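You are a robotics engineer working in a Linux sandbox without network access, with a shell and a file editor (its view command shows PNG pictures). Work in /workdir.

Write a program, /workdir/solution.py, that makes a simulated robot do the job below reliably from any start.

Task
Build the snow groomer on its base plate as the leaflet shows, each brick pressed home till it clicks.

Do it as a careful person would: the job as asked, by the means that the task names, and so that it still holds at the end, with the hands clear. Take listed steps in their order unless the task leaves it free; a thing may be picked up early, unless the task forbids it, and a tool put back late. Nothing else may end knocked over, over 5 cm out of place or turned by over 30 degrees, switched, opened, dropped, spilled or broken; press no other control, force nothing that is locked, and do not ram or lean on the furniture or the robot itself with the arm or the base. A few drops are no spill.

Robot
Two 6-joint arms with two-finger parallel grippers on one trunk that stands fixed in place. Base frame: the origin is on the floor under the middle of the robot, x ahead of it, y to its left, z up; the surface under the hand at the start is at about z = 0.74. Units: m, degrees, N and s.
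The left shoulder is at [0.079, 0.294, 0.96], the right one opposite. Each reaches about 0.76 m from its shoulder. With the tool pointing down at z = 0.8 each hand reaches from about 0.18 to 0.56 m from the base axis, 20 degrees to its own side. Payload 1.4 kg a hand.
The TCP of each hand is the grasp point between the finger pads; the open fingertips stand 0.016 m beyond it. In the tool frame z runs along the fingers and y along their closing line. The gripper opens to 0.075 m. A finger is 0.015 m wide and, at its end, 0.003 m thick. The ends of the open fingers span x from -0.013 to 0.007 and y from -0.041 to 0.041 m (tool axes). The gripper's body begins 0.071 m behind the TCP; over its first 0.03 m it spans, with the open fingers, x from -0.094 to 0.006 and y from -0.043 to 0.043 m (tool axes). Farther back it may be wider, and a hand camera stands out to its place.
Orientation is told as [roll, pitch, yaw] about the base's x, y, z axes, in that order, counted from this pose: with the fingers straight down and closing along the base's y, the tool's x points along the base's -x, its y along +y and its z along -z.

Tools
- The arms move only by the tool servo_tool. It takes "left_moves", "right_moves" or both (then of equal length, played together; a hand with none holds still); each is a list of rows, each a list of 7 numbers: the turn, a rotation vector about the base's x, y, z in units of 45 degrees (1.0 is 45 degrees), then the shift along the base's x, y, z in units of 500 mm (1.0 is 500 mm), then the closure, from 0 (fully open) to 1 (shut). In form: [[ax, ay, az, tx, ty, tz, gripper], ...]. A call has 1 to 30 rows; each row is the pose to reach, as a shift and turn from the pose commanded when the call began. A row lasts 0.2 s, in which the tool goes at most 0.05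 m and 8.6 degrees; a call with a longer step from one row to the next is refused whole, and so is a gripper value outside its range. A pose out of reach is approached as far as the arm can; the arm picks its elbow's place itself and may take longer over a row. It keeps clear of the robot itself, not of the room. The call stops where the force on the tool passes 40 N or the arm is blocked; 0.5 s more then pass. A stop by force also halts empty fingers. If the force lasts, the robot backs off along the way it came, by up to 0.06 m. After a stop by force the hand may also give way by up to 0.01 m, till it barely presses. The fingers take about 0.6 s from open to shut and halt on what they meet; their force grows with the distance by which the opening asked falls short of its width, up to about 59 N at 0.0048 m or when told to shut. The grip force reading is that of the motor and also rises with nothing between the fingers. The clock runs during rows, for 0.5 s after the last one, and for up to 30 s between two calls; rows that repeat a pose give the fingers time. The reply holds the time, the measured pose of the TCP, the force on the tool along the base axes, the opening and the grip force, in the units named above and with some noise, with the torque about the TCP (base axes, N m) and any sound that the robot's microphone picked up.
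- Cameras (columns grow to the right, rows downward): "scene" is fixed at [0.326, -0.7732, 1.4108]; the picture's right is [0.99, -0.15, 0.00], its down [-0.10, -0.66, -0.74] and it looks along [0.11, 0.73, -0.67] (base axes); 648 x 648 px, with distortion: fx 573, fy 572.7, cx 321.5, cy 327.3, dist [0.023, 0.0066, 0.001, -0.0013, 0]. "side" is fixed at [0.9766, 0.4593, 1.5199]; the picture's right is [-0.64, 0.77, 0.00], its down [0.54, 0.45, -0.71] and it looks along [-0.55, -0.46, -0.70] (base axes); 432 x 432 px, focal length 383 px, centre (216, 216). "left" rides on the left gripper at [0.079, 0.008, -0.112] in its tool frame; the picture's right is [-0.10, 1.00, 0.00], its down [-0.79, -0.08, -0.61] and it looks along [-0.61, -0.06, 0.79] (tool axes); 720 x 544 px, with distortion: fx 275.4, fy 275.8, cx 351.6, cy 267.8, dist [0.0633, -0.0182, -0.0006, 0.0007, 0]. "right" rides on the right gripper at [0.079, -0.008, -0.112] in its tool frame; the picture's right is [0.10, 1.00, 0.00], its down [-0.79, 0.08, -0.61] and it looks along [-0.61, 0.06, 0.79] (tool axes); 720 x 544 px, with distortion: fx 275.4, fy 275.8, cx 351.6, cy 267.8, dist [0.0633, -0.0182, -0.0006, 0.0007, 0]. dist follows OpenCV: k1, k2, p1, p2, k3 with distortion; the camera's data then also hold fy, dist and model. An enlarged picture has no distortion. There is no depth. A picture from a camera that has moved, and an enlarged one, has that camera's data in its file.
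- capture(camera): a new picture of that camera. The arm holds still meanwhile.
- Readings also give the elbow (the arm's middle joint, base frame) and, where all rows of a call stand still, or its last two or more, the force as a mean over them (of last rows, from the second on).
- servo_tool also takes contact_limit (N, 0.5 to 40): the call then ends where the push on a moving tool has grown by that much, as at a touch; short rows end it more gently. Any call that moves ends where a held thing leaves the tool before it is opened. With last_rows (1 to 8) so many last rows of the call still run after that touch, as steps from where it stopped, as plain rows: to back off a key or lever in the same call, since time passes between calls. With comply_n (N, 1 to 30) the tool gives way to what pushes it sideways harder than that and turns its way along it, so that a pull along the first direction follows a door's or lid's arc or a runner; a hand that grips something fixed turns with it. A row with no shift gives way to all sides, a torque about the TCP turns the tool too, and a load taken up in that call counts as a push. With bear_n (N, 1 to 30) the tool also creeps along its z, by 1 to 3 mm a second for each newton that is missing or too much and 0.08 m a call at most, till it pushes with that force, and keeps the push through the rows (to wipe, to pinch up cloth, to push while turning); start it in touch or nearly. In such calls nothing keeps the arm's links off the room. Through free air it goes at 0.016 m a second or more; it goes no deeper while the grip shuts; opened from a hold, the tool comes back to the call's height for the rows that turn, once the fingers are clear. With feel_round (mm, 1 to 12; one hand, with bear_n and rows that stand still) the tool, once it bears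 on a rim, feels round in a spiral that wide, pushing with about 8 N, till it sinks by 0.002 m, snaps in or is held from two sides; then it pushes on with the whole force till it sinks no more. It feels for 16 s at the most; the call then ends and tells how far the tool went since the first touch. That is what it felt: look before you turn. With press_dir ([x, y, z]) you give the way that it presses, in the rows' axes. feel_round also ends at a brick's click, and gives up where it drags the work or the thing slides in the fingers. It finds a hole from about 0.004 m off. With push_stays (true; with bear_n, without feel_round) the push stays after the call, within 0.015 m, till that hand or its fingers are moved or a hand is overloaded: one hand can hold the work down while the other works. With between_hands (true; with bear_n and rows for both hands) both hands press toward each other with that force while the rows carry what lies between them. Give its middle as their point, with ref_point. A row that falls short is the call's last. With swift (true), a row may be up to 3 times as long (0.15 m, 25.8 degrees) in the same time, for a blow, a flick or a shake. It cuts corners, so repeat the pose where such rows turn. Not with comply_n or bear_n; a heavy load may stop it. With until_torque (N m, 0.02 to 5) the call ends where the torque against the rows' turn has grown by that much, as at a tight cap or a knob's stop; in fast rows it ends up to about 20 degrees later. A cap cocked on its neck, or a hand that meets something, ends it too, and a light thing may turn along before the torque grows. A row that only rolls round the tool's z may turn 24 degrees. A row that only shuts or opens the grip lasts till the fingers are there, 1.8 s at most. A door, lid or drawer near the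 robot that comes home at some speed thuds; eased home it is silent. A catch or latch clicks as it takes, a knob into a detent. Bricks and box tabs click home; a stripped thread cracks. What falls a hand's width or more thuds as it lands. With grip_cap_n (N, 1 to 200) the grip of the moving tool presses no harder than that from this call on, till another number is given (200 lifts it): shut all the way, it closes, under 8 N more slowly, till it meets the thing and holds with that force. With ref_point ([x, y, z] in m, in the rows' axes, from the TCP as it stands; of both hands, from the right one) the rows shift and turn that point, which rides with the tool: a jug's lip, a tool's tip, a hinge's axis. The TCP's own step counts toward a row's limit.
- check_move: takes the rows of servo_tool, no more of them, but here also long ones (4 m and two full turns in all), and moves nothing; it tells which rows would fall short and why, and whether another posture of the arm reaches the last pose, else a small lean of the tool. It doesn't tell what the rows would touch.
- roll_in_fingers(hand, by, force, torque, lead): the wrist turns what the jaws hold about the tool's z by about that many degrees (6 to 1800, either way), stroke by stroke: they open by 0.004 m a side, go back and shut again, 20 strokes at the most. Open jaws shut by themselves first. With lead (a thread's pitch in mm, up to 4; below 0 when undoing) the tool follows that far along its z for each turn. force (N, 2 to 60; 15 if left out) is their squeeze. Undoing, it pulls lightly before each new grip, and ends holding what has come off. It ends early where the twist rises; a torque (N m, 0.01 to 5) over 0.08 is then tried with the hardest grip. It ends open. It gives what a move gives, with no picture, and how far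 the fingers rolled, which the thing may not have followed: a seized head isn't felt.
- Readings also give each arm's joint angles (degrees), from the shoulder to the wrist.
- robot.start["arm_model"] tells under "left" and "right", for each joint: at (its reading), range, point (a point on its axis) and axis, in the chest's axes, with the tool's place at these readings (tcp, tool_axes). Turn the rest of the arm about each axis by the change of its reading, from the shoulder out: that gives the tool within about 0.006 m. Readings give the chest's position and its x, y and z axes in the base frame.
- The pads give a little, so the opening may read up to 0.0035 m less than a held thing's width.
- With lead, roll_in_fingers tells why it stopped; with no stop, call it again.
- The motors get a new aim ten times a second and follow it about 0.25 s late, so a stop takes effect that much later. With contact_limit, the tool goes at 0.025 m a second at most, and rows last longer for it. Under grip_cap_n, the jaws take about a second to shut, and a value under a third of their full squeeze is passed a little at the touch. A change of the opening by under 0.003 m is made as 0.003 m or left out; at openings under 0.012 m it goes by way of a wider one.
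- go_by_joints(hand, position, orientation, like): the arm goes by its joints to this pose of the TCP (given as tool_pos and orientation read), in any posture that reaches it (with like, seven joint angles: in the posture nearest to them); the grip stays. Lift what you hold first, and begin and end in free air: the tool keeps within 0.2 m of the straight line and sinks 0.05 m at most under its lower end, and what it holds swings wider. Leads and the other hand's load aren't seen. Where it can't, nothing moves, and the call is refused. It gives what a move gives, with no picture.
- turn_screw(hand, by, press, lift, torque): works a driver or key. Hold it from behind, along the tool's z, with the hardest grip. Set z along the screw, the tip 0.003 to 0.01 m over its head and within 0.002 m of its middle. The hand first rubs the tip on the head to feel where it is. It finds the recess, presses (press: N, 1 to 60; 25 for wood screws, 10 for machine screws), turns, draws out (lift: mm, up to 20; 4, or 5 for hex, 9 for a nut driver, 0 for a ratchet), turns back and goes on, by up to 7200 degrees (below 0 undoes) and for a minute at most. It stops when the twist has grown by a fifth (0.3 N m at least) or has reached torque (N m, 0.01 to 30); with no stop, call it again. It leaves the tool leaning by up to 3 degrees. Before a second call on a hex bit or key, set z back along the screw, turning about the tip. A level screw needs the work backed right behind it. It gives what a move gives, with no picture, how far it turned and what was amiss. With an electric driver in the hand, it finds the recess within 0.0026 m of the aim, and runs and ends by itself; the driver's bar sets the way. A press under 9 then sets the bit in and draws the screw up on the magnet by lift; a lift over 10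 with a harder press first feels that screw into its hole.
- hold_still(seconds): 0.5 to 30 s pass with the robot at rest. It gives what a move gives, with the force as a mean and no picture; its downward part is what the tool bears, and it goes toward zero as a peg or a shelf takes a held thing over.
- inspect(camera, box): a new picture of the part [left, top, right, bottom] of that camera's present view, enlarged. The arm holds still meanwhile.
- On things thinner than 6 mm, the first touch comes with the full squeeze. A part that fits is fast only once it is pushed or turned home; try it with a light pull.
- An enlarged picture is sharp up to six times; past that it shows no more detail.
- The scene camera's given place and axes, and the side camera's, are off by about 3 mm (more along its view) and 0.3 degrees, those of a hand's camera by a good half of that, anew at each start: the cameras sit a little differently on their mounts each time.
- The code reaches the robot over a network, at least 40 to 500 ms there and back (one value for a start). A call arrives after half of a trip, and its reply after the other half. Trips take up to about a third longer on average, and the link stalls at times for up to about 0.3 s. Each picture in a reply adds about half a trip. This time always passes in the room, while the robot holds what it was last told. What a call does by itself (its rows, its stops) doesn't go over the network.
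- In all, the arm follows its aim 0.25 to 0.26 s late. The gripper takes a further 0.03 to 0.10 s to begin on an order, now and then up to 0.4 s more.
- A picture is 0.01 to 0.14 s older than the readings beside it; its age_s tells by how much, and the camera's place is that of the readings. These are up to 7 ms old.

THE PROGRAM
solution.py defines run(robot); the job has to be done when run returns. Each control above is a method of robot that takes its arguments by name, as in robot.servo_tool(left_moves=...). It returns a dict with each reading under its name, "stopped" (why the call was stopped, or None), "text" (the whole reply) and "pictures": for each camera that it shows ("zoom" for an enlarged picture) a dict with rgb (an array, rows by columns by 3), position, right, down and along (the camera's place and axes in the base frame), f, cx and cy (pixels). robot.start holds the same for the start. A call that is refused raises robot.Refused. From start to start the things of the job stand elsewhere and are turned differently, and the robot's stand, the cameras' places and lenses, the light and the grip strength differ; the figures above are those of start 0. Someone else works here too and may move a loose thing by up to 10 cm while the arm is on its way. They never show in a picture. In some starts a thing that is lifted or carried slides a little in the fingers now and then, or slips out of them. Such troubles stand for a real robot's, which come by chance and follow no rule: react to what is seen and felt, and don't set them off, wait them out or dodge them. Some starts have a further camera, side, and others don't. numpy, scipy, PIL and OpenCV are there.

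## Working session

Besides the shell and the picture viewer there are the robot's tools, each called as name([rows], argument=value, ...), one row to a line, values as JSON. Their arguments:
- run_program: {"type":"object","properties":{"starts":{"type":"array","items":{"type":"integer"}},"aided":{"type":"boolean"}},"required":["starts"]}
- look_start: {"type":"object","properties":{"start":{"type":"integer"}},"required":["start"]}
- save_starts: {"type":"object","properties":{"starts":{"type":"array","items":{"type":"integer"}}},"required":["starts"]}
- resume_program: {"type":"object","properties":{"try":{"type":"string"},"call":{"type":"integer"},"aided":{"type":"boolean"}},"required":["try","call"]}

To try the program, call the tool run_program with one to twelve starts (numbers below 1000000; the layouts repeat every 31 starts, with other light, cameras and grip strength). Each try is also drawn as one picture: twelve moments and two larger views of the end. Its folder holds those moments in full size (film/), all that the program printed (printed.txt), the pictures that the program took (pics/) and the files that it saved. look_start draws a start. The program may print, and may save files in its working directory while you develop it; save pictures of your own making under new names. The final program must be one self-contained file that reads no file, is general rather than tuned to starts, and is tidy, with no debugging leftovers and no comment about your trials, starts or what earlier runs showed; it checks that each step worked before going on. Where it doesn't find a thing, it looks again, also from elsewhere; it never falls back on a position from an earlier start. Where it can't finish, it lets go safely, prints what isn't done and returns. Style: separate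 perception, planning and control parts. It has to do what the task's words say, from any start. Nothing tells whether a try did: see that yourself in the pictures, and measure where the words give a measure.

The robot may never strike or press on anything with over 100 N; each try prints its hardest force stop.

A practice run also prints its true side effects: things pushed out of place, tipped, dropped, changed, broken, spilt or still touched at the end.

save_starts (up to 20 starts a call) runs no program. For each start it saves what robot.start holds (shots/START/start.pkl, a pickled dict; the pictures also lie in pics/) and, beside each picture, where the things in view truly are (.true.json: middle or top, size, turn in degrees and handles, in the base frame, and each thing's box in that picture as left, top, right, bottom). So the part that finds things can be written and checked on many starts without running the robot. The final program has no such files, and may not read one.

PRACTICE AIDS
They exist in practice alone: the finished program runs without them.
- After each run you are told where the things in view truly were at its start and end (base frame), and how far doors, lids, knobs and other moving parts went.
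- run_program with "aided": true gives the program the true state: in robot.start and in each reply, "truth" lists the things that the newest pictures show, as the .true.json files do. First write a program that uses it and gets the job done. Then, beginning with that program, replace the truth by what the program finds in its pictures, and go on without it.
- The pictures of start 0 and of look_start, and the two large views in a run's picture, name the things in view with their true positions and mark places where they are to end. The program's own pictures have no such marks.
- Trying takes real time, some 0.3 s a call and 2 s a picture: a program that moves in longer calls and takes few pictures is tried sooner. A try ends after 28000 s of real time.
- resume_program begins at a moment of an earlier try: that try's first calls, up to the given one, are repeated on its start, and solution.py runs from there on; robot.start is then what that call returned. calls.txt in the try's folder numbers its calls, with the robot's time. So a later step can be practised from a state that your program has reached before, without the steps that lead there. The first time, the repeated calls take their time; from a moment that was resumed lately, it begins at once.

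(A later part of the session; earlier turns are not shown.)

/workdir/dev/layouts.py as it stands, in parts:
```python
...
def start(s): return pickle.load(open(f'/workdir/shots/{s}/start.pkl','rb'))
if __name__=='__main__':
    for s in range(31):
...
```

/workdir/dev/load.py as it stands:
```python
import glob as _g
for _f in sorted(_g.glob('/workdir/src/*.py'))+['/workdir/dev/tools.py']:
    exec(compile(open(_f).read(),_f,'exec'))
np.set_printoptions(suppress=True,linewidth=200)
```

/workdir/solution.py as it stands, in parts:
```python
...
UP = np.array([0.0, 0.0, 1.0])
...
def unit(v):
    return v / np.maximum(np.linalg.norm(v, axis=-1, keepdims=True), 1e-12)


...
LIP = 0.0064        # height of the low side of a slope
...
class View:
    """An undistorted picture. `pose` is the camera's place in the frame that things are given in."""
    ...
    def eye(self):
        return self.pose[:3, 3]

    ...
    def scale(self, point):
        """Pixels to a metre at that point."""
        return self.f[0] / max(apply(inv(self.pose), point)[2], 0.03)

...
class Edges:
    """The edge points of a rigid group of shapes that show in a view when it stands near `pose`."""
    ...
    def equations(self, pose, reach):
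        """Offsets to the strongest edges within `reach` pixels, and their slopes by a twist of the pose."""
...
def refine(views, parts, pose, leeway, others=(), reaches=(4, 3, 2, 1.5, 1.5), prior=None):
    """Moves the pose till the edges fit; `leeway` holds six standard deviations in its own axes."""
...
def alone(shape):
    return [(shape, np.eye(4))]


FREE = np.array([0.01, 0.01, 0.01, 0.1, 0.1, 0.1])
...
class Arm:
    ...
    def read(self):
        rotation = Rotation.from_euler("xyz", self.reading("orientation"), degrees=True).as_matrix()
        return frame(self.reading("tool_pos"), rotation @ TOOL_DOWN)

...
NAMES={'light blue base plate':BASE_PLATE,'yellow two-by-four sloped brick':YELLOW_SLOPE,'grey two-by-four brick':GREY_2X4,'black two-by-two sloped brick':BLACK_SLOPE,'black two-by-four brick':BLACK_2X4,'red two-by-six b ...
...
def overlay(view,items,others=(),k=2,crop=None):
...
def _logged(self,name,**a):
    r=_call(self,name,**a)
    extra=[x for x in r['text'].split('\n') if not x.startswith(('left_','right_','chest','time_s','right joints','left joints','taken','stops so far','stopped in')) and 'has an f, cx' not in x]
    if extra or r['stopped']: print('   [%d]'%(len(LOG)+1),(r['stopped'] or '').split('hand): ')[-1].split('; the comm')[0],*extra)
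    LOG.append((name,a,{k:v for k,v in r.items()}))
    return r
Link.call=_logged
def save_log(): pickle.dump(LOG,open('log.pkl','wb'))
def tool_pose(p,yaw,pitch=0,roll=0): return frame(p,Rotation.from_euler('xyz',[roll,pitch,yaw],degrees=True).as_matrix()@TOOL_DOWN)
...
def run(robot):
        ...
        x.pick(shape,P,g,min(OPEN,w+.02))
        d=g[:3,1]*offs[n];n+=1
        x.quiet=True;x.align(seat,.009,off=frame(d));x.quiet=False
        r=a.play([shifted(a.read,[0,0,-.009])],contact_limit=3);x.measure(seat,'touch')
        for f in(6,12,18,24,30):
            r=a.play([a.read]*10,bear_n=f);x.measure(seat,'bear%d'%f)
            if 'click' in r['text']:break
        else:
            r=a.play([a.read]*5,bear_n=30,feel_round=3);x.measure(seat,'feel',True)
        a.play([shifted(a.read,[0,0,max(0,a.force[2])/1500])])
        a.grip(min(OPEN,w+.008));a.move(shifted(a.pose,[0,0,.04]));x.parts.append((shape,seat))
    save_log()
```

run_program(starts=[3,26], aided=true)

```text
start 3: the program ran to its end; ended at 320 s after 240 calls; force stops 0; side effects: none; picture: runs/011_start3/film.png
truly, at the start (base frame, m): light blue base plate middle [0.432, -0.115, 0.745], turned 111.0 degrees; yellow two-by-four sloped brick middle [0.612, -0.445, 0.752], turned -164.0 degrees; grey two-by-four brick middle [0.34, 0.2, 0.752], turned -97.0 degrees; black two-by-two sloped brick middle [0.42, -0.413, 0.752], turned 24.0 degrees; black two-by-two sloped brick middle [0.378, -0.336, 0.752], turned 153.0 degrees; black two-by-four brick middle [0.581, -0.1, 0.752], turned -30.0 degrees; black two-by-four brick middle [0.57, 0.118, 0.752], turned 30.0 degrees; red two-by-six brick middle [0.623, 0.234, 0.752], turned -84.0 degrees; yellow one-by-two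 brick middle [0.39, 0.063, 0.752], turned -9.0 degrees; yellow one-by-two brick middle [0.353, 0.129, 0.752], turned 162.0 degrees; red two-by-six brick middle [0.63, -0.328, 0.752], turned -32.0 degrees; white two-by-four brick middle [0.328, 0.306, 0.752], turned -121.0 degrees; red two-by-four sloped brick middle [0.385, -0.495, 0.752], turned 133.0 degrees; red two-by-four building plate middle [0.497, -0.573, 0.745], turned -70.0 degrees; orange round brick middle [0.397, 0.265, 0.752], turned 77.0 degrees; grey round brick middle [0.292, -0.086, 0.752], turned 132.0 degrees
truly, at the end (base frame, m): light blue base plate middle [0.432, -0.113, 0.745], turned 111.0 degrees; yellow two-by-four sloped brick middle [0.612, -0.445, 0.752], turned -164.0 degrees; grey two-by-four brick middle [0.34, 0.2, 0.752], turned -97.0 degrees; black two-by-two sloped brick middle [0.425, -0.184, 0.758], turned 21.0 degrees; black two-by-two sloped brick middle [0.402, -0.125, 0.758], turned -159.0 degrees; black two-by-four brick middle [0.581, -0.1, 0.752], turned -30.0 degrees; black two-by-four brick middle [0.57, 0.118, 0.752], turned 30.0 degrees; red two-by-six brick middle [0.623, 0.234, 0.752], turned -84.0 degrees; yellow one-by-two brick middle [0.461, -0.17, 0.758], turned -69.0 degrees; yellow one-by-two brick middle [0.454, -0.105, 0.758], turned 110.0 degrees; red two-by-six brick middle [0.63, -0.328, 0.752], turned -32.0 degrees; white two-by-four brick middle [0.328, 0.306, 0.752], turned -121.0 degrees; red two-by-four sloped brick middle [0.379, -0.061, 0.762], turned -160.0 degrees; red two-by-four building plate middle [0.497, -0.573, 0.745], turned -70.0 degrees; orange round brick middle [0.397, 0.265, 0.752], turned 77.0 degrees; grey round brick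 middle [0.413, -0.051, 0.757], turned 153.0 degrees
84] the force on the tool changed by as much as was asked
  m touch [1.0, -0.9, 3.4, 0.3, 0.4, -0.3] sc 0.82 0.76 plate [-0.5, -0.1, -0.4, 0.0] slip [-0.1, 0.0, -0.2, 0.0, -0.0, -0.0] F [3.6 1.9 2. ]
  m bear6 [1.1, -0.9, 3.4, 0.3, 0.5, -0.3] sc 0.81 0.77 plate [0.6, 0.3, -0.5, 0.0] slip [0.0, 0.0, 0.0, 0.0, -0.0, -0.0] F [3.1 0.6 7.5]
  m bear12 [1.1, -0.9, 3.2, 0.4, 0.2, -0.4] sc 0.81 0.76 plate [0.1, 0.3, -1.0, 0.0] slip [-0.0, -0.0, -0.2, 0.1, -0.2, -0.0] F [-1.2 -1.9 13.6]
  m bear18 [1.2, -1.0, 3.0, 0.0, -0.2, -0.5] sc 0.81 0.77 plate [-0.0, 0.4, -0.6, 0.0] slip [0.0, -0.0, 0.0, -0.1, -0.1, 0.0] F [ 0.8 -2.1 19.4]
  m bear24 [1.1, -1.0, 2.9, 0.1, -0.4, -0.5] sc 0.81 0.76 plate [-0.0, 0.5, -0.8, 0.0] slip [-0.0, 0.0, -0.1, 0.0, -0.2, -0.0] F [ 2.8 -0.7 23.7]
  m bear30 [1.1, -1.0, 2.2, -0.0, -2.1, -0.4] sc 0.72 0.77 plate [-0.4, 3.0, -1.5, 0.0] slip [0.0, -0.1, 0.1, -0.2, 0.0, 0.1] F [ 4.   0.3 30.7]
   [196]  the right tool went since the first touch: [-0.0002, -0.0002, 0.0]
  m feel [2.3, -1.1, 4.0, -0.4, -1.7, -0.8] sc 0.77 0.77 plate [0.6, -5.1, 3.1, -0.2] slip [0.1, 0.0, 0.0, 0.0, -0.2, -0.0] F [-1.5 -2.9  7.7]
===== grey round brick 180 -12 offset 0
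pick grey round brick 0.78 [3.82, 2.57, -3.08, 0.04, 0.09, 9.61] free [-0.63, -0.01, -0.5, -0.21, 0.8, -3.43]
 inhand 0.58 [-1.61, -0.64, 1.28, -0.15, 0.04, -0.0]
   [224] the force on the tool changed by as much as was asked
  m touch [1.2, 1.3, 6.7, 0.1, -0.3, 0.1] sc 0.52 0.62 plate [-0.3, 0.2, -0.2, -0.1] slip [-0.3, 0.0, -0.3, 0.1, -0.2, 0.0] F [-0.5 -0.6 -0.6]
  m bear6 [-0.4, 1.1, 1.5, -0.1, -0.7, 0.1] sc 0.51 0.58 plate [-0.1, 0.5, -0.6, 0.0] slip [0.2, -0.1, 0.0, -0.2, -0.8, 0.0] F [-1.4 -2.1  8.7]
  m bear12 [-0.4, 1.0, 1.5, -0.2, -1.1, 0.1] sc 0.51 0.59 plate [-0.3, 0.1, -0.9, -0.0] slip [0.1, -0.0, 0.0, -0.1, -0.2, 0.0] F [-2.7 -1.5 13.2]
  m bear18 [-0.5, 1.0, 1.4, -0.0, -1.6, 0.2] sc 0.50 0.59 plate [-0.2, 0.2, -0.7, -0.1] slip [-0.1, 0.0, -0.1, 0.1, -0.2, -0.0] F [-3.6 -2.2 18.8]
  m bear24 [-0.8, 1.0, 1.2, 0.1, -1.7, 0.3] sc 0.51 0.58 plate [0.0, 0.2, -0.6, -0.0] slip [-0.2, 0.0, -0.2, 0.1, -0.0, 0.0] F [-1.4 -0.5 24.6]
  m bear30 [-0.6, 1.0, 1.5, -0.1, -1.8, 0.4] sc 0.51 0.57 plate [-0.6, 1.1, -2.1, -0.1] slip [0.3, -0.0, 0.3, -0.1, 0.0, -0.0] F [-3.4 -2.1 30.4]
   [236]  the right tool went since the first touch: [-0.0002, 0.0001, -0.0001]
  m feel [4.3, -0.3, 5.8, -0.6, -0.0, -0.1] sc 0.27 0.59 plate [1.7, -5.6, 0.4, -0.3] slip [-0.0, -0.0, -0.1, 0.0, -0.1, 0.0] F [-0.8 -2.5  8.2]

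start 26: the program ran to its end; ended at 334 s after 246 calls; force stops 0; side effects: none; picture: runs/011_start26/film.png
truly, at the start (base frame, m): light blue base plate middle [0.444, -0.087, 0.745], turned -5.0 degrees; yellow two-by-four sloped brick middle [0.485, -0.546, 0.752], turned 26.0 degrees; grey two-by-four brick middle [0.54, 0.107, 0.752], turned 24.0 degrees; black two-by-two sloped brick middle [0.527, -0.26, 0.752], turned 154.0 degrees; black two-by-two sloped brick middle [0.415, -0.491, 0.752], turned -1.0 degrees; black two-by-four brick middle [0.603, -0.223, 0.752], turned -6.0 degrees; black two-by-four brick middle [0.67, -0.085, 0.752], turned 12.0 degrees; red two-by-six brick middle [0.675, 0.273, 0.752], turned 52.0 degrees; yellow one-by-two brick middle [0.399, 0.226, 0.752], turned 62.0 degrees; yellow one-by-two brick middle [0.487, 0.018, 0.752], turned 148.0 degrees; red two-by-six brick middle [0.491, -0.424, 0.752], turned 53.0 degrees; white two-by-four brick middle [0.422, 0.095, 0.752], turned -103.0 degrees; red two-by-four sloped brick middle [0.397, -0.219, 0.752], turned 124.0 degrees; red two-by-four building plate middle [0.585, -0.45, 0.745], turned 168.0 degrees; orange round brick middle [0.596, 0.014, 0.752], turned -31.0 degrees; grey round brick middle [0.356, 0.048, 0.752], turned -148.0 degrees
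truly, at the end (base frame, m): light blue base plate middle [0.444, -0.079, 0.745], turned -4.0 degrees; yellow two-by-four sloped brick middle [0.382, -0.113, 0.762], turned 88.0 degrees; grey two-by-four brick middle [0.54, 0.107, 0.752], turned 24.0 degrees; black two-by-two sloped brick middle [0.382, -0.043, 0.758], turned -94.0 degrees; black two-by-two sloped brick middle [0.44, -0.112, 0.762], turned 85.0 degrees; black two-by-four brick middle [0.446, -0.047, 0.758], turned -4.0 degrees; black two-by-four brick middle [0.67, -0.085, 0.752], turned 12.0 degrees; red two-by-six brick middle [0.675, 0.273, 0.752], turned 52.0 degrees; yellow one-by-two brick middle [0.399, 0.226, 0.752], turned 62.0 degrees; yellow one-by-two brick middle [0.506, -0.108, 0.758], turned 176.0 degrees; red two-by-six brick middle [0.491, -0.424, 0.752], turned 53.0 degrees; white two-by-four brick middle [0.51, -0.053, 0.762], turned 176.0 degrees; red two-by-four sloped brick middle [0.397, -0.219, 0.752], turned 124.0 degrees; red two-by-four building plate middle [0.585, -0.45, 0.745], turned 168.0 degrees; orange round brick middle [0.596, 0.014, 0.752], turned -31.0 degrees; grey round brick middle [0.356, 0.048, 0.752], turned -148.0 degrees
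-0.0] F [-2.9 -0.4 13.3]
  m bear18 [0.1, -1.4, 2.1, -0.2, 0.4, 0.0] sc 0.59 0.70 plate [1.1, 0.2, -0.8, 0.0] slip [0.0, -0.0, -0.0, 0.0, -0.0, -0.0] F [-6.8 -3.6 17.3]
   [164]  heard: click
  m bear24 [0.1, -1.4, -0.5, -0.4, 0.5, 0.0] sc 0.58 0.64 plate [2.7, 0.4, -0.6, 0.1] slip [-0.0, 0.1, 0.0, -0.0, 0.0, -0.0] F [-8.  -2.5 24.4]
===== yellow 1x2 brick 180 -24 offset 0.0015
pick yellow 1x2 brick 0.89 [-2.23, -2.81, -0.95, -0.08, 0.35, -0.28] free [-0.03, -0.07, 0.08, -0.23, 0.33, 0.29]
 inhand 0.8 [0.16, 1.26, 0.85, -0.48, -0.98, 0.15]
  m touch [-1.1, 0.0, 6.2, 0.6, 0.4, 0.1] sc 0.61 0.76 plate [-0.1, -0.1, -0.2, -0.0] slip [0.1, 0.0, 0.1, 0.0, -0.0, -0.0] F [0.7 0.  0.9]
  m bear6 [-2.1, -0.0, -0.9, 0.7, 0.3, -0.0] sc 0.61 0.73 plate [-1.2, 1.8, -0.8, 0.2] slip [-0.1, -0.0, -0.0, 0.0, -0.0, -0.0] F [-2.9 -2.8  8.3]
  m bear12 [-2.2, 0.0, -1.1, 0.5, 0.1, -0.4] sc 0.62 0.74 plate [0.1, 1.2, -0.7, 0.0] slip [-0.1, 0.0, -0.0, 0.0, -0.0, 0.0] F [-3.3 -3.4 12.2]
   [201]  heard: click
  m bear18 [-2.0, 0.0, -1.1, 0.2, -0.1, -0.5] sc 0.61 0.73 plate [-0.2, 0.1, -1.1, 0.0] slip [0.2, 0.0, 0.1, -0.1, -0.0, -0.1] F [-3.9 -6.2 19.1]
===== white 2x4 brick 90 -24 offset 0
pick white 2x4 brick 0.82 [-1.27, 0.77, 1.24, 0.58, 0.39, -0.72] free [-0.06, 0.12, -0.07, 0.09, 0.16, 0.02]
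 inhand 0.74 [-0.27, 0.22, 0.08, 0.02, 0.1, 0.15]
   [230] the force on the tool changed by as much as was asked
  m touch [-0.7, 0.4, 4.0, 0.4, -0.0, -0.2] sc 0.71 0.63 plate [-0.1, -0.5, -0.7, -0.0] slip [0.0, 0.0, -0.0, -0.0, -0.0, -0.0] F [-0.1 -0.1  0.9]
  m bear6 [-1.3, 1.1, 3.9, 0.3, -0.2, -0.2] sc 0.72 0.60 plate [0.3, -1.0, -1.2, -0.1] slip [-0.0, 0.0, -0.0, -0.0, -0.0, -0.0] F [-4.4 -2.   8.8]
  m bear12 [-1.3, 1.1, 3.9, 0.3, -0.3, -0.0] sc 0.72 0.60 plate [1.7, -0.4, -0.8, -0.1] slip [0.0, -0.1, 0.0, -0.0, 0.0, 0.0] F [-0.3  0.  14.4]
  m bear18 [-1.4, 1.1, 3.9, 0.2, -0.4, 0.1] sc 0.71 0.60 plate [1.1, 0.2, -0.7, 0.0] slip [0.0, -0.0, 0.0, -0.0, -0.0, -0.0] F [-4.  -3.1 19.5]
  m bear24 [-1.5, 1.1, 3.9, 0.2, -0.4, 0.2] sc 0.71 0.60 plate [0.8, 0.1, -1.1, -0.0] slip [-0.0, -0.0, 0.0, -0.0, 0.0, -0.0] F [-8.6 -4.  25.6]
  m bear30 [-1.5, 1.0, 4.0, 0.2, -0.5, 0.3] sc 0.71 0.59 plate [1.7, 0.1, -1.1, 0.1] slip [-0.0, -0.1, 0.0, -0.0, 0.0, 0.0] F [-9.6 -0.8 28.8]
   [242]  the right tool went since the first touch: [-0.0006, -0.0003, 0.0017]
  m feel [-0.9, 1.3, 6.3, 4.3, 1.5, -0.9] sc 0.70 0.59 plate [-0.6, 2.4, 3.0, 0.2] slip [0.0, -0.1, -0.0, -0.8, -0.2, -0.0] F [ 3.6  1.6 11.8]
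```

```bash
cd /workdir; cat runs/011_start3/printed.txt runs/012_start26/printed.txt | cut -c1-200
```

```text
[ 0.66 -2.39  3.7  -4.11  0.32 -1.42  0.02  0.38  0.57] [ 0.8 -0.8 -0.4 -1.4 -0.2 -0.5]
===== black 2x2 slope 0 0 offset 0
pick black 2x2 slope 0.8 [4.66, 3.38, -2.05, -0.21, -0.07, 0.42] free [0.05, -0.05, -0.08, -0.21, -0.05, -0.02]
 inhand 0.73 [0.32, 0.49, 1.51, -0.32, -0.29, -0.12]
   [36] the force on the tool changed by as much as was asked
  m touch [1.2, 0.0, 2.2, -0.0, 0.1, -0.3] sc 0.87 0.64 plate [0.2, -0.1, 0.1, -0.2] slip [0.0, -0.0, 0.0, -0.1, -0.0, -0.0] F [-1.5 -0.3 -0.3]
  m bear6 [1.1, -0.0, 1.7, -0.2, -0.0, -0.4] sc 0.86 0.64 plate [0.4, 0.1, -0.7, 0.0] slip [-0.0, -0.0, 0.1, -0.1, -0.1, -0.1] F [ 0.3 -0.4  8.6]
  m bear12 [1.1, -0.1, -0.9, -0.2, -0.2, -0.5] sc 0.86 0.66 plate [-0.0, 0.1, -0.4, -0.0] slip [-0.0, -0.0, 0.1, -0.0, -0.1, -0.1] F [ 0.2  0.3 13.3]
  m bear18 [1.1, -0.1, -1.0, -0.4, -0.2, -0.4] sc 0.87 0.63 plate [-0.4, 0.3, -0.8, -0.1] slip [0.0, 0.0, -0.0, -0.0, -0.1, 0.0] F [ 1.   0.6 18.3]
   [44]  heard: click
  m bear24 [1.0, -0.1, -0.8, -0.5, -0.4, -0.4] sc 0.87 0.66 plate [0.2, 0.4, -0.8, 0.0] slip [-0.1, -0.1, 0.2, -0.0, -0.1, -0.0] F [-0.5 -0.3 23.7]
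===== black 2x2 slope 180 0 offset 0.001
pick black 2x2 slope 0.76 [1.0, -2.49, -3.6, 0.09, 0.04, 0.07] free [-0.16, 0.1, -0.98, 0.33, -1.85, -0.17]
 inhand 0.66 [-0.42, -0.28, 1.7, 0.16, -1.13, 0.14]
  m touch [-0.9, -0.9, 3.1, -0.1, 0.7, -0.2] sc 0.82 0.66 plate [-0.2, 0.2, -0.4, -0.0] slip [-0.0, -0.0, -0.0, -0.1, 0.1, 0.2] F [-0.9 -0.2  1.4]
  m bear6 [-0.9, -0.9, 2.5, -0.1, 0.5, -0.2] sc 0.81 0.66 plate [0.2, 0.3, -0.5, 0.0] slip [0.0, 0.0, 0.0, -0.0, -0.2, -0.0] F [-0.5  0.9  6.6]
  m bear12 [-0.9, -0.9, 2.4, -0.2, 0.5, -0.2] sc 0.81 0.68 plate [0.0, 0.5, -0.8, 0.0] slip [0.0, -0.0, 0.0, -0.1, -0.0, 0.1] F [ 3.1  2.2 15.2]
  m bear18 [-0.8, -0.9, 2.4, -0.1, 0.4, -0.1] sc 0.82 0.67 plate [-0.5, 0.1, -0.5, -0.0] slip [0.0, -0.0, 0.0, 0.1, -0.0, 0.0] F [ 0.7  0.6 19.1]
  m bear24 [-0.7, -0.9, 2.4, -0.1, 0.4, -0.2] sc 0.81 0.65 plate [0.1, 2.1, -1.3, 0.0] slip [0.0, 0.0, 0.0, 0.0, -0.0, -0.1] F [ 1.8  0.3 23.9]
  m bear30 [-0.7, -0.9, 2.3, 0.0, 0.2, -0.2] sc 0.82 0.65 plate [-0.6, 1.9, -2.8, 0.0] slip [-0.0, 0.0, -0.0, 0.0, -0.0, 0.0] F [ 2.   2.3 29.8]
   [85]  the right tool went since the first touch: [0.0007, -0.0005, -0.0042]
  m feel [-0.9, -0.1, -1.4, -0.8, -0.9, 0.3] sc 0.80 0.67 plate [1.2, -2.8, 3.2, -0.1] slip [0.1, 0.0, 0.2, 0.0, -0.2, -0.1] F [ 3.3  1.4 23.5]
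===== yellow 1x2 brick 0 -12 offset 0.002
pick yellow 1x2 brick 0.84 [3.19, -0.84, 0.51, 0.03, -0.07, -0.26] free [0.12, 0.1, -0.13, 0.26, -0.07, 0.14]
 inhand 0.72 [0.69, 1.1, 1.72, -0.08, 0.97, -0.22]
   [114] the force on the tool changed by as much as was asked
  m touch [-0.1, 1.7, 3.3, -0.3, -0.3, 0.1] sc 0.75 0.70 plate [-0.0, 0.6, -0.4, -0.0] slip [-0.3, 0.1, 0.1, 0.2, 0.3, 0.2] F [-0.4 -0.1  1.9]
  m bear6 [0.8, 1.7, 3.1, -0.3, -0.3, 0.1] sc 0.74 0.70 plate [-0.3, 0.1, -0.8, -0.0] slip [-0.0, 0.0, 0.0, 0.0, 0.0, 0.1] F [-0.4  0.2  7.6]
  m bear12 [0.8, 1.7, 3.1, -0.2, 0.0, 0.2] sc 0.75 0.70 plate [0.3, 0.1, -0.5, 0.0] slip [0.0, 0.0, -0.1, 0.1, 0.2, 0.1] F [-3.4 -1.  13.2]
  m bear18 [0.9, 1.7, 3.1, -0.2, -0.2, 0.3] sc 0.75 0.71 plate [-0.1, 0.2, -0.8, -0.0] slip [0.0, 0.0, 0.1, 0.0, -0.3, 0.1] F [-3.2 -0.5 19.4]
  m bear24 [0.9, 1.8, 3.1, -0.2, -0.0, 0.4] sc 0.74 0.72 plate [-0.1, 0.3, -0.5, 0.0] slip [-0.0, 0.0, 0.0, 0.1, 0.0, 0.0] F [-2.  -0.3 24.5]
  m bear30 [1.0, 1.8, 3.1, -0.1, 0.2, 0.5] sc 0.75 0.71 plate [-0.1, 2.3, -2.4, -0.0] slip [0.0, 0.0, -0.1, 0.0, 0.0, 0.1] F [-2.6 -1.1 30.1]
   [126]  the right tool went since the first touch: [0.0, 0.0, 0.0]
  m feel [0.5, 2.0, 4.9, 0.9, -1.1, -0.6] sc 0.44 0.72 plate [0.1, -3.5, 0.9, -0.1] slip [-0.0, -0.0, 0.1, -0.1, -0.0, -0.1] F [ 1.5 -0.1 12.5]
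===== yellow 1x2 brick 180 -24 offset 0.0005
pick yellow 1x2 brick 0.88 [-0.43, 0.58, 3.07, -0.14, 0.48, -0.58] free [0.23, -0.06, 0.33, -0.34, 0.41, 0.43]
 inhand 0.81 [-0.33, -0.29, 1.57, -0.57, -0.55, 0.85]
   [153] the force on the tool changed by as much as was asked
  m touch [-1.7, -0.1, 2.2, -0.0, 0.2, -0.2] sc 0.57 0.82 plate [0.2, 0.2, -0.4, 0.0] slip [0.2, 0.0, 0.1, 0.1, -0.2, -0.0] F [-0.9  0.9  1.9]
   [155]  heard: click
  m bear6 [-2.0, -0.1, -0.9, -0.0, 0.2, -0.1] sc 0.57 0.80 plate [0.8, -1.1, -0.5, -0.1] slip [-0.3, -0.0, -0.1, -0.0, 0.1, -0.1] F [-4.3 -0.5  9.7]
===== red 2x4 slope 180 0 offset 0.0015
pick red 2x4 slope 0.82 [1.13, -8.82, -1.54, 0.13, 0.27, 0.87] free [0.25, 0.38, 1.26, 1.16, 1.43, -0.61]
 inhand 0.76 [-1.08, -0.75, 1.21, 0.19, -1.27, -0.2]
   [184] the force on the tool changed by as much as was asked
  m touch [1.0, -0.9, 3.4, 0.3, 0.4, -0.3] sc 0.82 0.76 plate [-0.5, -0.1, -0.4, 0.0] slip [-0.1, 0.0, -0.2, 0.0, -0.0, -0.0] F [3.6 1.9 2. ]
  m bear6 [1.1, -0.9, 3.4, 0.3, 0.5, -0.3] sc 0.81 0.77 plate [0.6, 0.3, -0.5, 0.0] slip [0.0, 0.0, 0.0, 0.0, -0.0, -0.0] F [3.1 0.6 7.5]
  m bear12 [1.1, -0.9, 3.2, 0.4, 0.2, -0.4] sc 0.81 0.76 plate [0.1, 0.3, -1.0, 0.0] slip [-0.0, -0.0, -0.2, 0.1, -0.2, -0.0] F [-1.2 -1.9 13.6]
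  m bear18 [1.2, -1.0, 3.0, 0.0, -0.2, -0.5] sc 0.81 0.77 plate [-0.0, 0.4, -0.6, 0.0] slip [0.0, -0.0, 0.0, -0.1, -0.1, 0.0] F [ 0.8 -2.1 19.4]
  m bear24 [1.1, -1.0, 2.9, 0.1, -0.4, -0.5] sc 0.81 0.76 plate [-0.0, 0.5, -0.8, 0.0] slip [-0.0, 0.0, -0.1, 0.0, -0.2, -0.0] F [ 2.8 -0.7 23.7]
  m bear30 [1.1, -1.0, 2.2, -0.0, -2.1, -0.4] sc 0.72 0.77 plate [-0.4, 3.0, -1.5, 0.0] slip [0.0, -0.1, 0.1, -0.2, 0.0, 0.1] F [ 4.   0.3 30.7]
   [196]  the right tool went since the first touch: [-0.0002, -0.0002, 0.0]
  m feel [2.3, -1.1, 4.0, -0.4, -1.7, -0.8] sc 0.77 0.77 plate [0.6, -5.1, 3.1, -0.2] slip [0.1, 0.0, 0.0, 0.0, -0.2, -0.0] F [-1.5 -2.9  7.7]
===== grey round brick 180 -12 offset 0
pick grey round brick 0.78 [3.82, 2.57, -3.08, 0.04, 0.09, 9.61] free [-0.63, -0.01, -0.5, -0.21, 0.8, -3.43]
 inhand 0.58 [-1.61, -0.64, 1.28, -0.15, 0.04, -0.0]
   [224] the force on the tool changed by as much as was asked
  m touch [1.2, 1.3, 6.7, 0.1, -0.3, 0.1] sc 0.52 0.62 plate [-0.3, 0.2, -0.2, -0.1] slip [-0.3, 0.0, -0.3, 0.1, -0.2, 0.0] F [-0.5 -0.6 -0.6]
  m bear6 [-0.4, 1.1, 1.5, -0.1, -0.7, 0.1] sc 0.51 0.58 plate [-0.1, 0.5, -0.6, 0.0] slip [0.2, -0.1, 0.0, -0.2, -0.8, 0.0] F [-1.4 -2.1  8.7]
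  m bear12 [-0.4, 1.0, 1.5, -0.2, -1.1, 0.1] sc 0.51 0.59 plate [-0.3, 0.1, -0.9, -0.0] slip [0.1, -0.0, 0.0, -0.1, -0.2, 0.0] F [-2.7 -1.5 13.2]
  m bear18 [-0.5, 1.0, 1.4, -0.0, -1.6, 0.2] sc 0.50 0.59 plate [-0.2, 0.2, -0.7, -0.1] slip [-0.1, 0.0, -0.1, 0.1, -0.2, -0.0] F [-3.6 -2.2 18.8]
  m bear24 [-0.8, 1.0, 1.2, 0.1, -1.7, 0.3] sc 0.51 0.58 plate [0.0, 0.2, -0.6, -0.0] slip [-0.2, 0.0, -0.2, 0.1, -0.0, 0.0] F [-1.4 -0.5 24.6]
  m bear30 [-0.6, 1.0, 1.5, -0.1, -1.8, 0.4] sc 0.51 0.57 plate [-0.6, 1.1, -2.1, -0.1] slip [0.3, -0.0, 0.3, -0.1, 0.0, -0.0] F [-3.4 -2.1 30.4]
   [236]  the right tool went since the first touch: [-0.0002, 0.0001, -0.0001]
  m feel [4.3, -0.3, 5.8, -0.6, -0.0, -0.1] sc 0.27 0.59 plate [1.7, -5.6, 0.4, -0.3] slip [-0.0, -0.0, -0.1, 0.0, -0.1, 0.0] F [-0.8 -2.5  8.2]cat: runs/012_start26/printed.txt: No such file or directory
```

```bash
cd /workdir
cat > dev/replay.py <<'E'
import pickle,json
class Replay:
    class Refused(Exception): pass
    def __init__(s,run,start=None):
        s.log=pickle.load(open(run+'/log.pkl','rb'));s.i=0
        if s.log[0][0]=='start': s.start=s.log[0][2];s.log=s.log[1:]
        else:
            s.start=pickle.load(open(f'/workdir/shots/{start}/start.pkl','rb'))
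            import sys;sys.path.insert(0,'/workdir/dev');import layouts
            s.start['truth']=json.load(open(f'/workdir/shots/{start}/pics/000_scene.true.json'))['things']
            s.start['truth']=s.log[0][2].get('truth') or s.start['truth']
    def __getattr__(s,name):
        def f(**k):
            n,a,r=s.log[s.i];s.i+=1
            assert n==name,(s.i,n,name)
            return r
        return f
E
cat > exp/t3.py <<'E'
import sys,os,io,contextlib;sys.path.insert(0,'/workdir/dev')
from replay import Replay
os.makedirs('/tmp/w',exist_ok=True);os.chdir('/tmp/w')
data=[]
for rundir,st in(('011_start3',3),('011_start26',26)):
    G={'__name__':'__main__'};exec(open(f'/workdir/runs/{rundir}/solution.py').read(),G)
    S=G['search']
    def hook(v,parts,pose,*a,**k):
        r=S(v,parts,pose,*a,**k)
        if parts[0][0].name!='base plate': data.append((dict(rgb=v.rgb,f=v.f[0],cx=v.c[0],cy=v.c[1],position=[0,0,0],right=[1,0,0],down=[0,1,0],along=[0,0,1]),v.blockers,parts[0][0].name,G['inv'](v.pose)@r[0]))
        return r
    G['search']=hook;G['save_log']=lambda:0
    R=Replay('/workdir/runs/'+rundir,st)
    for l in R.log:
        if 'feel_round' in l[1]: print((l[2]['stopped'] or '')[:160],[x[:300] for x in l[2]['text'].split('\n') if not x.startswith(('left_','right_','chest','right joints','stopped'))])
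    try:
        with contextlib.redirect_stdout(io.StringIO()): G['run'](R)
    except Exception as e: print('ended',repr(e))
import pickle;pickle.dump(data,open('/workdir/exp/dimdata.pkl','wb'));print(len(data))
E
python3 exp/t3.py
cat > exp/t4.py <<'E'
exec(open('dev/load.py').read())
data=pickle.load(open('exp/dimdata.pkl','rb'))
SH={s.name:s for s in NAMES.values()}
ims=[]
for p,bl,name,C in data:
    v=View(p);v.blockers=bl;s=SH[name]
    C=refine([v],alone(s),C,FREE)
    e=Edges(v,alone(s),C);P=e.points;b=e.on_body
    # parameter displacement fields
    D=[]
    if s.form=='round': D.append(unit(P*[1,1,0])*b[:,None])
    else: D.append(np.c_[np.sign(P[:,0])*(abs(abs(P[:,0])-s.half[0])<1e-6),np.sign(P[:,1])*(abs(abs(P[:,1])-s.half[1])<1e-6),0*P[:,0]]*b[:,None])
    D.append(np.outer(b&(abs(P[:,2])<1e-6),[0,0,-1]))
    cen=s.studs[np.argmin(np.linalg.norm(P[:,None,:2]-s.studs[None,:,:2],axis=2),1)];rad=(P-cen)*[1,1,0];rr=np.linalg.norm(rad,axis=1);rad=unit(rad);top=P[:,2]>s.height+.002
    D+= [rad*(~b&top&(rr>.004))[:,None],rad*(~b&top&(rr<.004))[:,None],rad*(~b&~top)[:,None],np.outer(~b&top,UP),np.outer(b&(abs(P[:,2]-LIP)<1e-6)&(s.form=='slope'),UP)]
    J,off,w=e.equations(C,5);A=np.c_[J,np.array([(J[:,:3]*d).sum(1) for d in D]).T]
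    x=np.zeros(A.shape[1])
    for wd in(4,3,2,1.5,1.2,1):
        W=A.T*(w/(1+((off-A@x)/wd)**2)**2);x=np.linalg.solve(W@A+np.eye(len(x))*1/.001**2*np.r_[[.01]*3,[1e-4]*3,[1]*7],W@off)
    print('%-18s'%name,'px/mm %.1f'%(v.scale(C[:3,3])/1e3),'half,height,rtop,bore,rbase,studh,lip',(x[6:]*1e3).round(2),'depth',((C[:3,:3]@x[:3])[2]*1e3).round(2))
    if len(data)>6 and v.scale(C[:3,3])>8000: ims.append(overlay(v,[(alone(s),C)],k=1,crop=(480,360)))
cv2.imwrite('view/a.png',np.vstack([np.hstack(ims[i:i+3]) for i in range(0,len(ims)-2,3)]))
E
python3 exp/t4.py
```

```text
 ['time_s: 112.8', 'the right tool went since the first touch: [0.0007, -0.0005, -0.0042]']
 ['time_s: 171.9', 'the right tool went since the first touch: [0.0, 0.0, 0.0]']
 ['time_s: 260.6', 'the right tool went since the first touch: [-0.0002, -0.0002, 0.0]']
 ['time_s: 317.1', 'the right tool went since the first touch: [-0.0002, 0.0001, -0.0001]']
 ['time_s: 75.1', 'the right tool went since the first touch: [0.0004, 0.0, 0.0002]']
 ['time_s: 185.0', 'the right tool went since the first touch: [0.0001, -0.0007, 0.0]']
 ['time_s: 330.7', 'the right tool went since the first touch: [-0.0006, -0.0003, 0.0017]']
24
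black 2x2 slope    px/mm 6.4 half,height,rtop,bore,rbase,studh,lip [-0.19  0.21 -0.03  0.02  0.09 -0.    0.08] depth -1.75
black 2x2 slope    px/mm 8.9 half,height,rtop,bore,rbase,studh,lip [-0.14 -1.04  0.07  0.12 -0.06  0.11  1.76] depth -0.45
black 2x2 slope    px/mm 6.7 half,height,rtop,bore,rbase,studh,lip [-0.22 -0.65  0.08  0.06  0.27 -0.63  0.77] depth -3.16
black 2x2 slope    px/mm 9.3 half,height,rtop,bore,rbase,studh,lip [-0.14 -0.43  0.02  0.17  0.04 -0.28  0.73] depth -1.65
yellow 1x2 brick   px/mm 6.8 half,height,rtop,bore,rbase,studh,lip [-0.23 -0.31 -0.01  0.02 -0.    0.16  0.  ] depth -3.49
yellow 1x2 brick   px/mm 9.2 half,height,rtop,bore,rbase,studh,lip [-0.16 -0.33  0.07  0.11  0.21 -0.2   0.  ] depth -2.52
yellow 1x2 brick   px/mm 7.3 half,height,rtop,bore,rbase,studh,lip [-0.18  0.03 -0.01 -0.    0.01  0.02  0.  ] depth -1.22
yellow 1x2 brick   px/mm 9.3 half,height,rtop,bore,rbase,studh,lip [-0.24 -0.2  -0.02  0.    0.03 -0.11  0.  ] depth -2.38
red 2x4 slope      px/mm 6.0 half,height,rtop,bore,rbase,studh,lip [-0.19 -0.57  0.01  0.02 -0.04  0.23  1.16] depth -0.37
red 2x4 slope      px/mm 7.5 half,height,rtop,bore,rbase,studh,lip [-0.28 -0.28  0.03  0.09  0.02 -0.38  0.25] depth -2.31
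grey round brick   px/mm 7.0 half,height,rtop,bore,rbase,studh,lip [-0.3   0.46 -0.15 -0.03 -0.1   0.35  0.  ] depth -2.79
grey round brick   px/mm 9.2 half,height,rtop,bore,rbase,studh,lip [ 0.14 -0.3   0.09  0.11 -0.05  0.33  0.  ] depth 1.95
yellow 2x4 slope   px/mm 5.6 half,height,rtop,bore,rbase,studh,lip [-0.21 -0.22 -0.03  0.08  0.05  0.11  0.21] depth -0.85
yellow 2x4 slope   px/mm 7.0 half,height,rtop,bore,rbase,studh,lip [-0.09 -0.37 -0.02  0.06 -0.01  0.06  0.26] depth -0.97
black 2x2 slope    px/mm 6.8 half,height,rtop,bore,rbase,studh,lip [-0.16 -0.4  -0.    0.07  0.18 -0.27  0.93] depth -2.11
black 2x2 slope    px/mm 9.2 half,height,rtop,bore,rbase,studh,lip [-0.09 -0.22  0.03  0.13  0.11 -0.05  0.74] depth -1.09
black 2x2 slope    px/mm 6.5 half,height,rtop,bore,rbase,studh,lip [-0.16  0.22 -0.02  0.05  0.12 -0.13  0.12] depth -1.65
black 2x2 slope    px/mm 8.8 half,height,rtop,bore,rbase,studh,lip [-0.13 -0.01 -0.05  0.07  0.08 -0.14  0.35] depth -0.91
black 2x4 brick    px/mm 4.9 half,height,rtop,bore,rbase,studh,lip [-0.11 -0.24 -0.07  0.07  0.14 -0.14  0.  ] depth -1.27
black 2x4 brick    px/mm 7.1 half,height,rtop,bore,rbase,studh,lip [-0.15 -0.29 -0.03  0.08  0.07  0.03  0.  ] depth -1.31
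yellow 1x2 brick   px/mm 7.0 half,height,rtop,bore,rbase,studh,lip [-0.16 -0.13 -0.05  0.03 -0.    0.04  0.  ] depth -1.56
yellow 1x2 brick   px/mm 9.1 half,height,rtop,bore,rbase,studh,lip [-0.15 -0.16 -0.    0.05  0.11 -0.15  0.  ] depth -1.85
white 2x4 brick    px/mm 5.0 half,height,rtop,bore,rbase,studh,lip [-0.09 -0.38 -0.01  0.06  0.07 -0.05  0.  ] depth -1.01
white 2x4 brick    px/mm 7.1 half,height,rtop,bore,rbase,studh,lip [-0.07 -0.38 -0.03  0.03 -0.02  0.03  0.  ] depth -0.56
```

View /workdir/view/a.png

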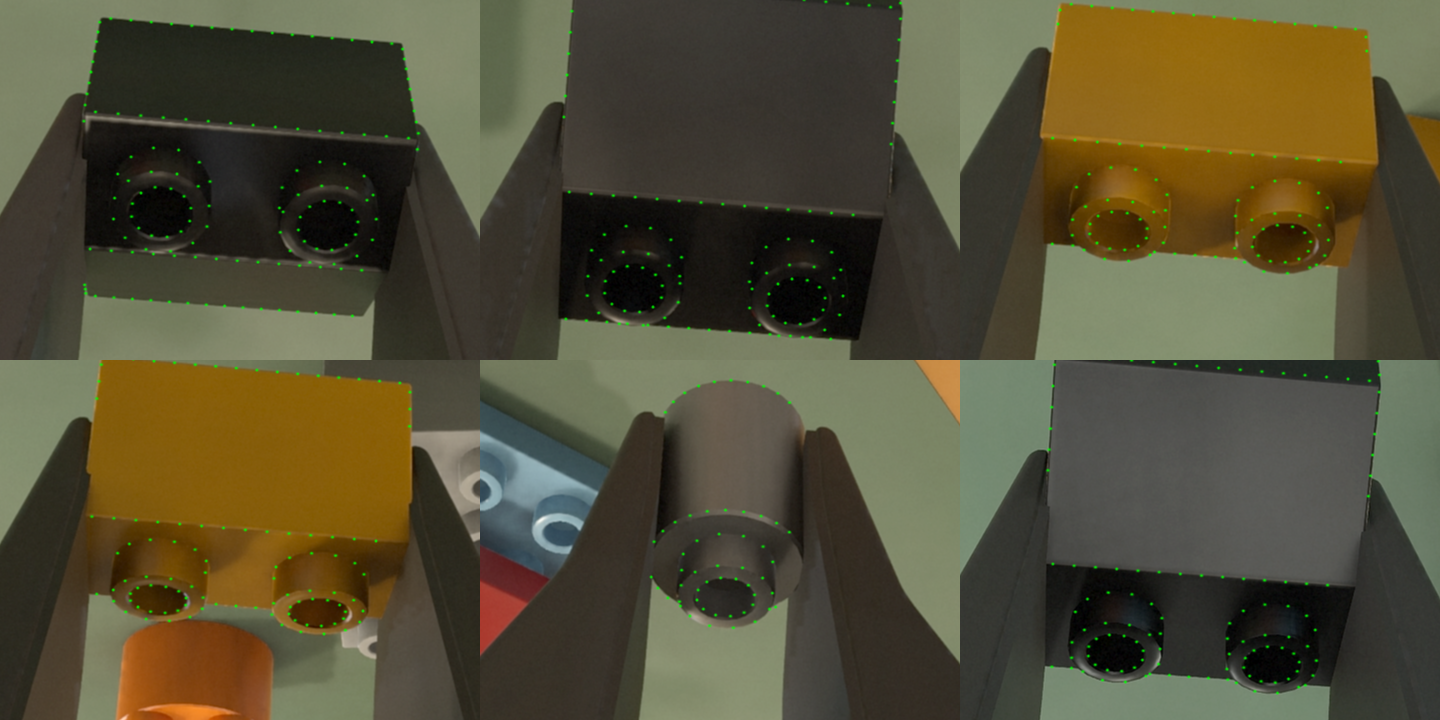

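```bash
cd /workdir; ls; wc -l src/* dev/* exp/*.py
```

```text
__pycache__
dev
exp
pics
runs
shots
solution.py
src
start0
view
# Notes
## Leaflet (same 15 bricks in all 31 layouts). Plate 12 (u) x 8 (v), pitch 16 mm, brick 19.2 high, plates 6.4, studs ~4.2
step2: grey 2x4 u0-1 v2-5 L0; yellow slope 2x4 u10-11 v2-5 L0 (studs u=10, slopes to +u)
step3: black slope 2x2 u7-8 v1-2 and v5-6 L0 (studs u=7)
step4: black 2x4 u3-6 v1-2 and v5-6 L0
step5: yellow 1x2 u7 v1-2, v5-6 L1; red 2x6 u5-6 v1-6 L1
step6: red 2x6 u3-4 v1-6 L1
step7: white 2x4 u5-6 v2-5 L2
step8: red plate 2x4 u5-6 v2-5 L3; red slope 2x4 u3-4 v2-5 L2 (studs u=4, slopes to -u)
step9: grey round 1x1 u4 v2 L3; orange round 2x2 u5-6 v3-4 L3+1/3
shots/N/ hold start.pkl + truth for layouts 0..30
  137 src/a_geometry.py
  117 src/b_bricks.py
  239 src/c_vision.py
   62 src/e_calib.py
  121 src/h_arm.py
    3 dev/build.sh
   19 dev/layouts.py
    4 dev/load.py
   13 dev/mosaic.py
   13 dev/rect.py
   17 dev/replay.py
   20 dev/sheet.py
   33 dev/tools.py
   29 exp/cal0.py
   52 exp/common.py
   19 exp/e1.py
   34 exp/e2.py
   20 exp/fing.py
   68 exp/fit0.py
   28 exp/lib0.py
   23 exp/t1.py
   16 exp/t2.py
   19 exp/t3.py
   22 exp/t4.py
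 1128 total
```

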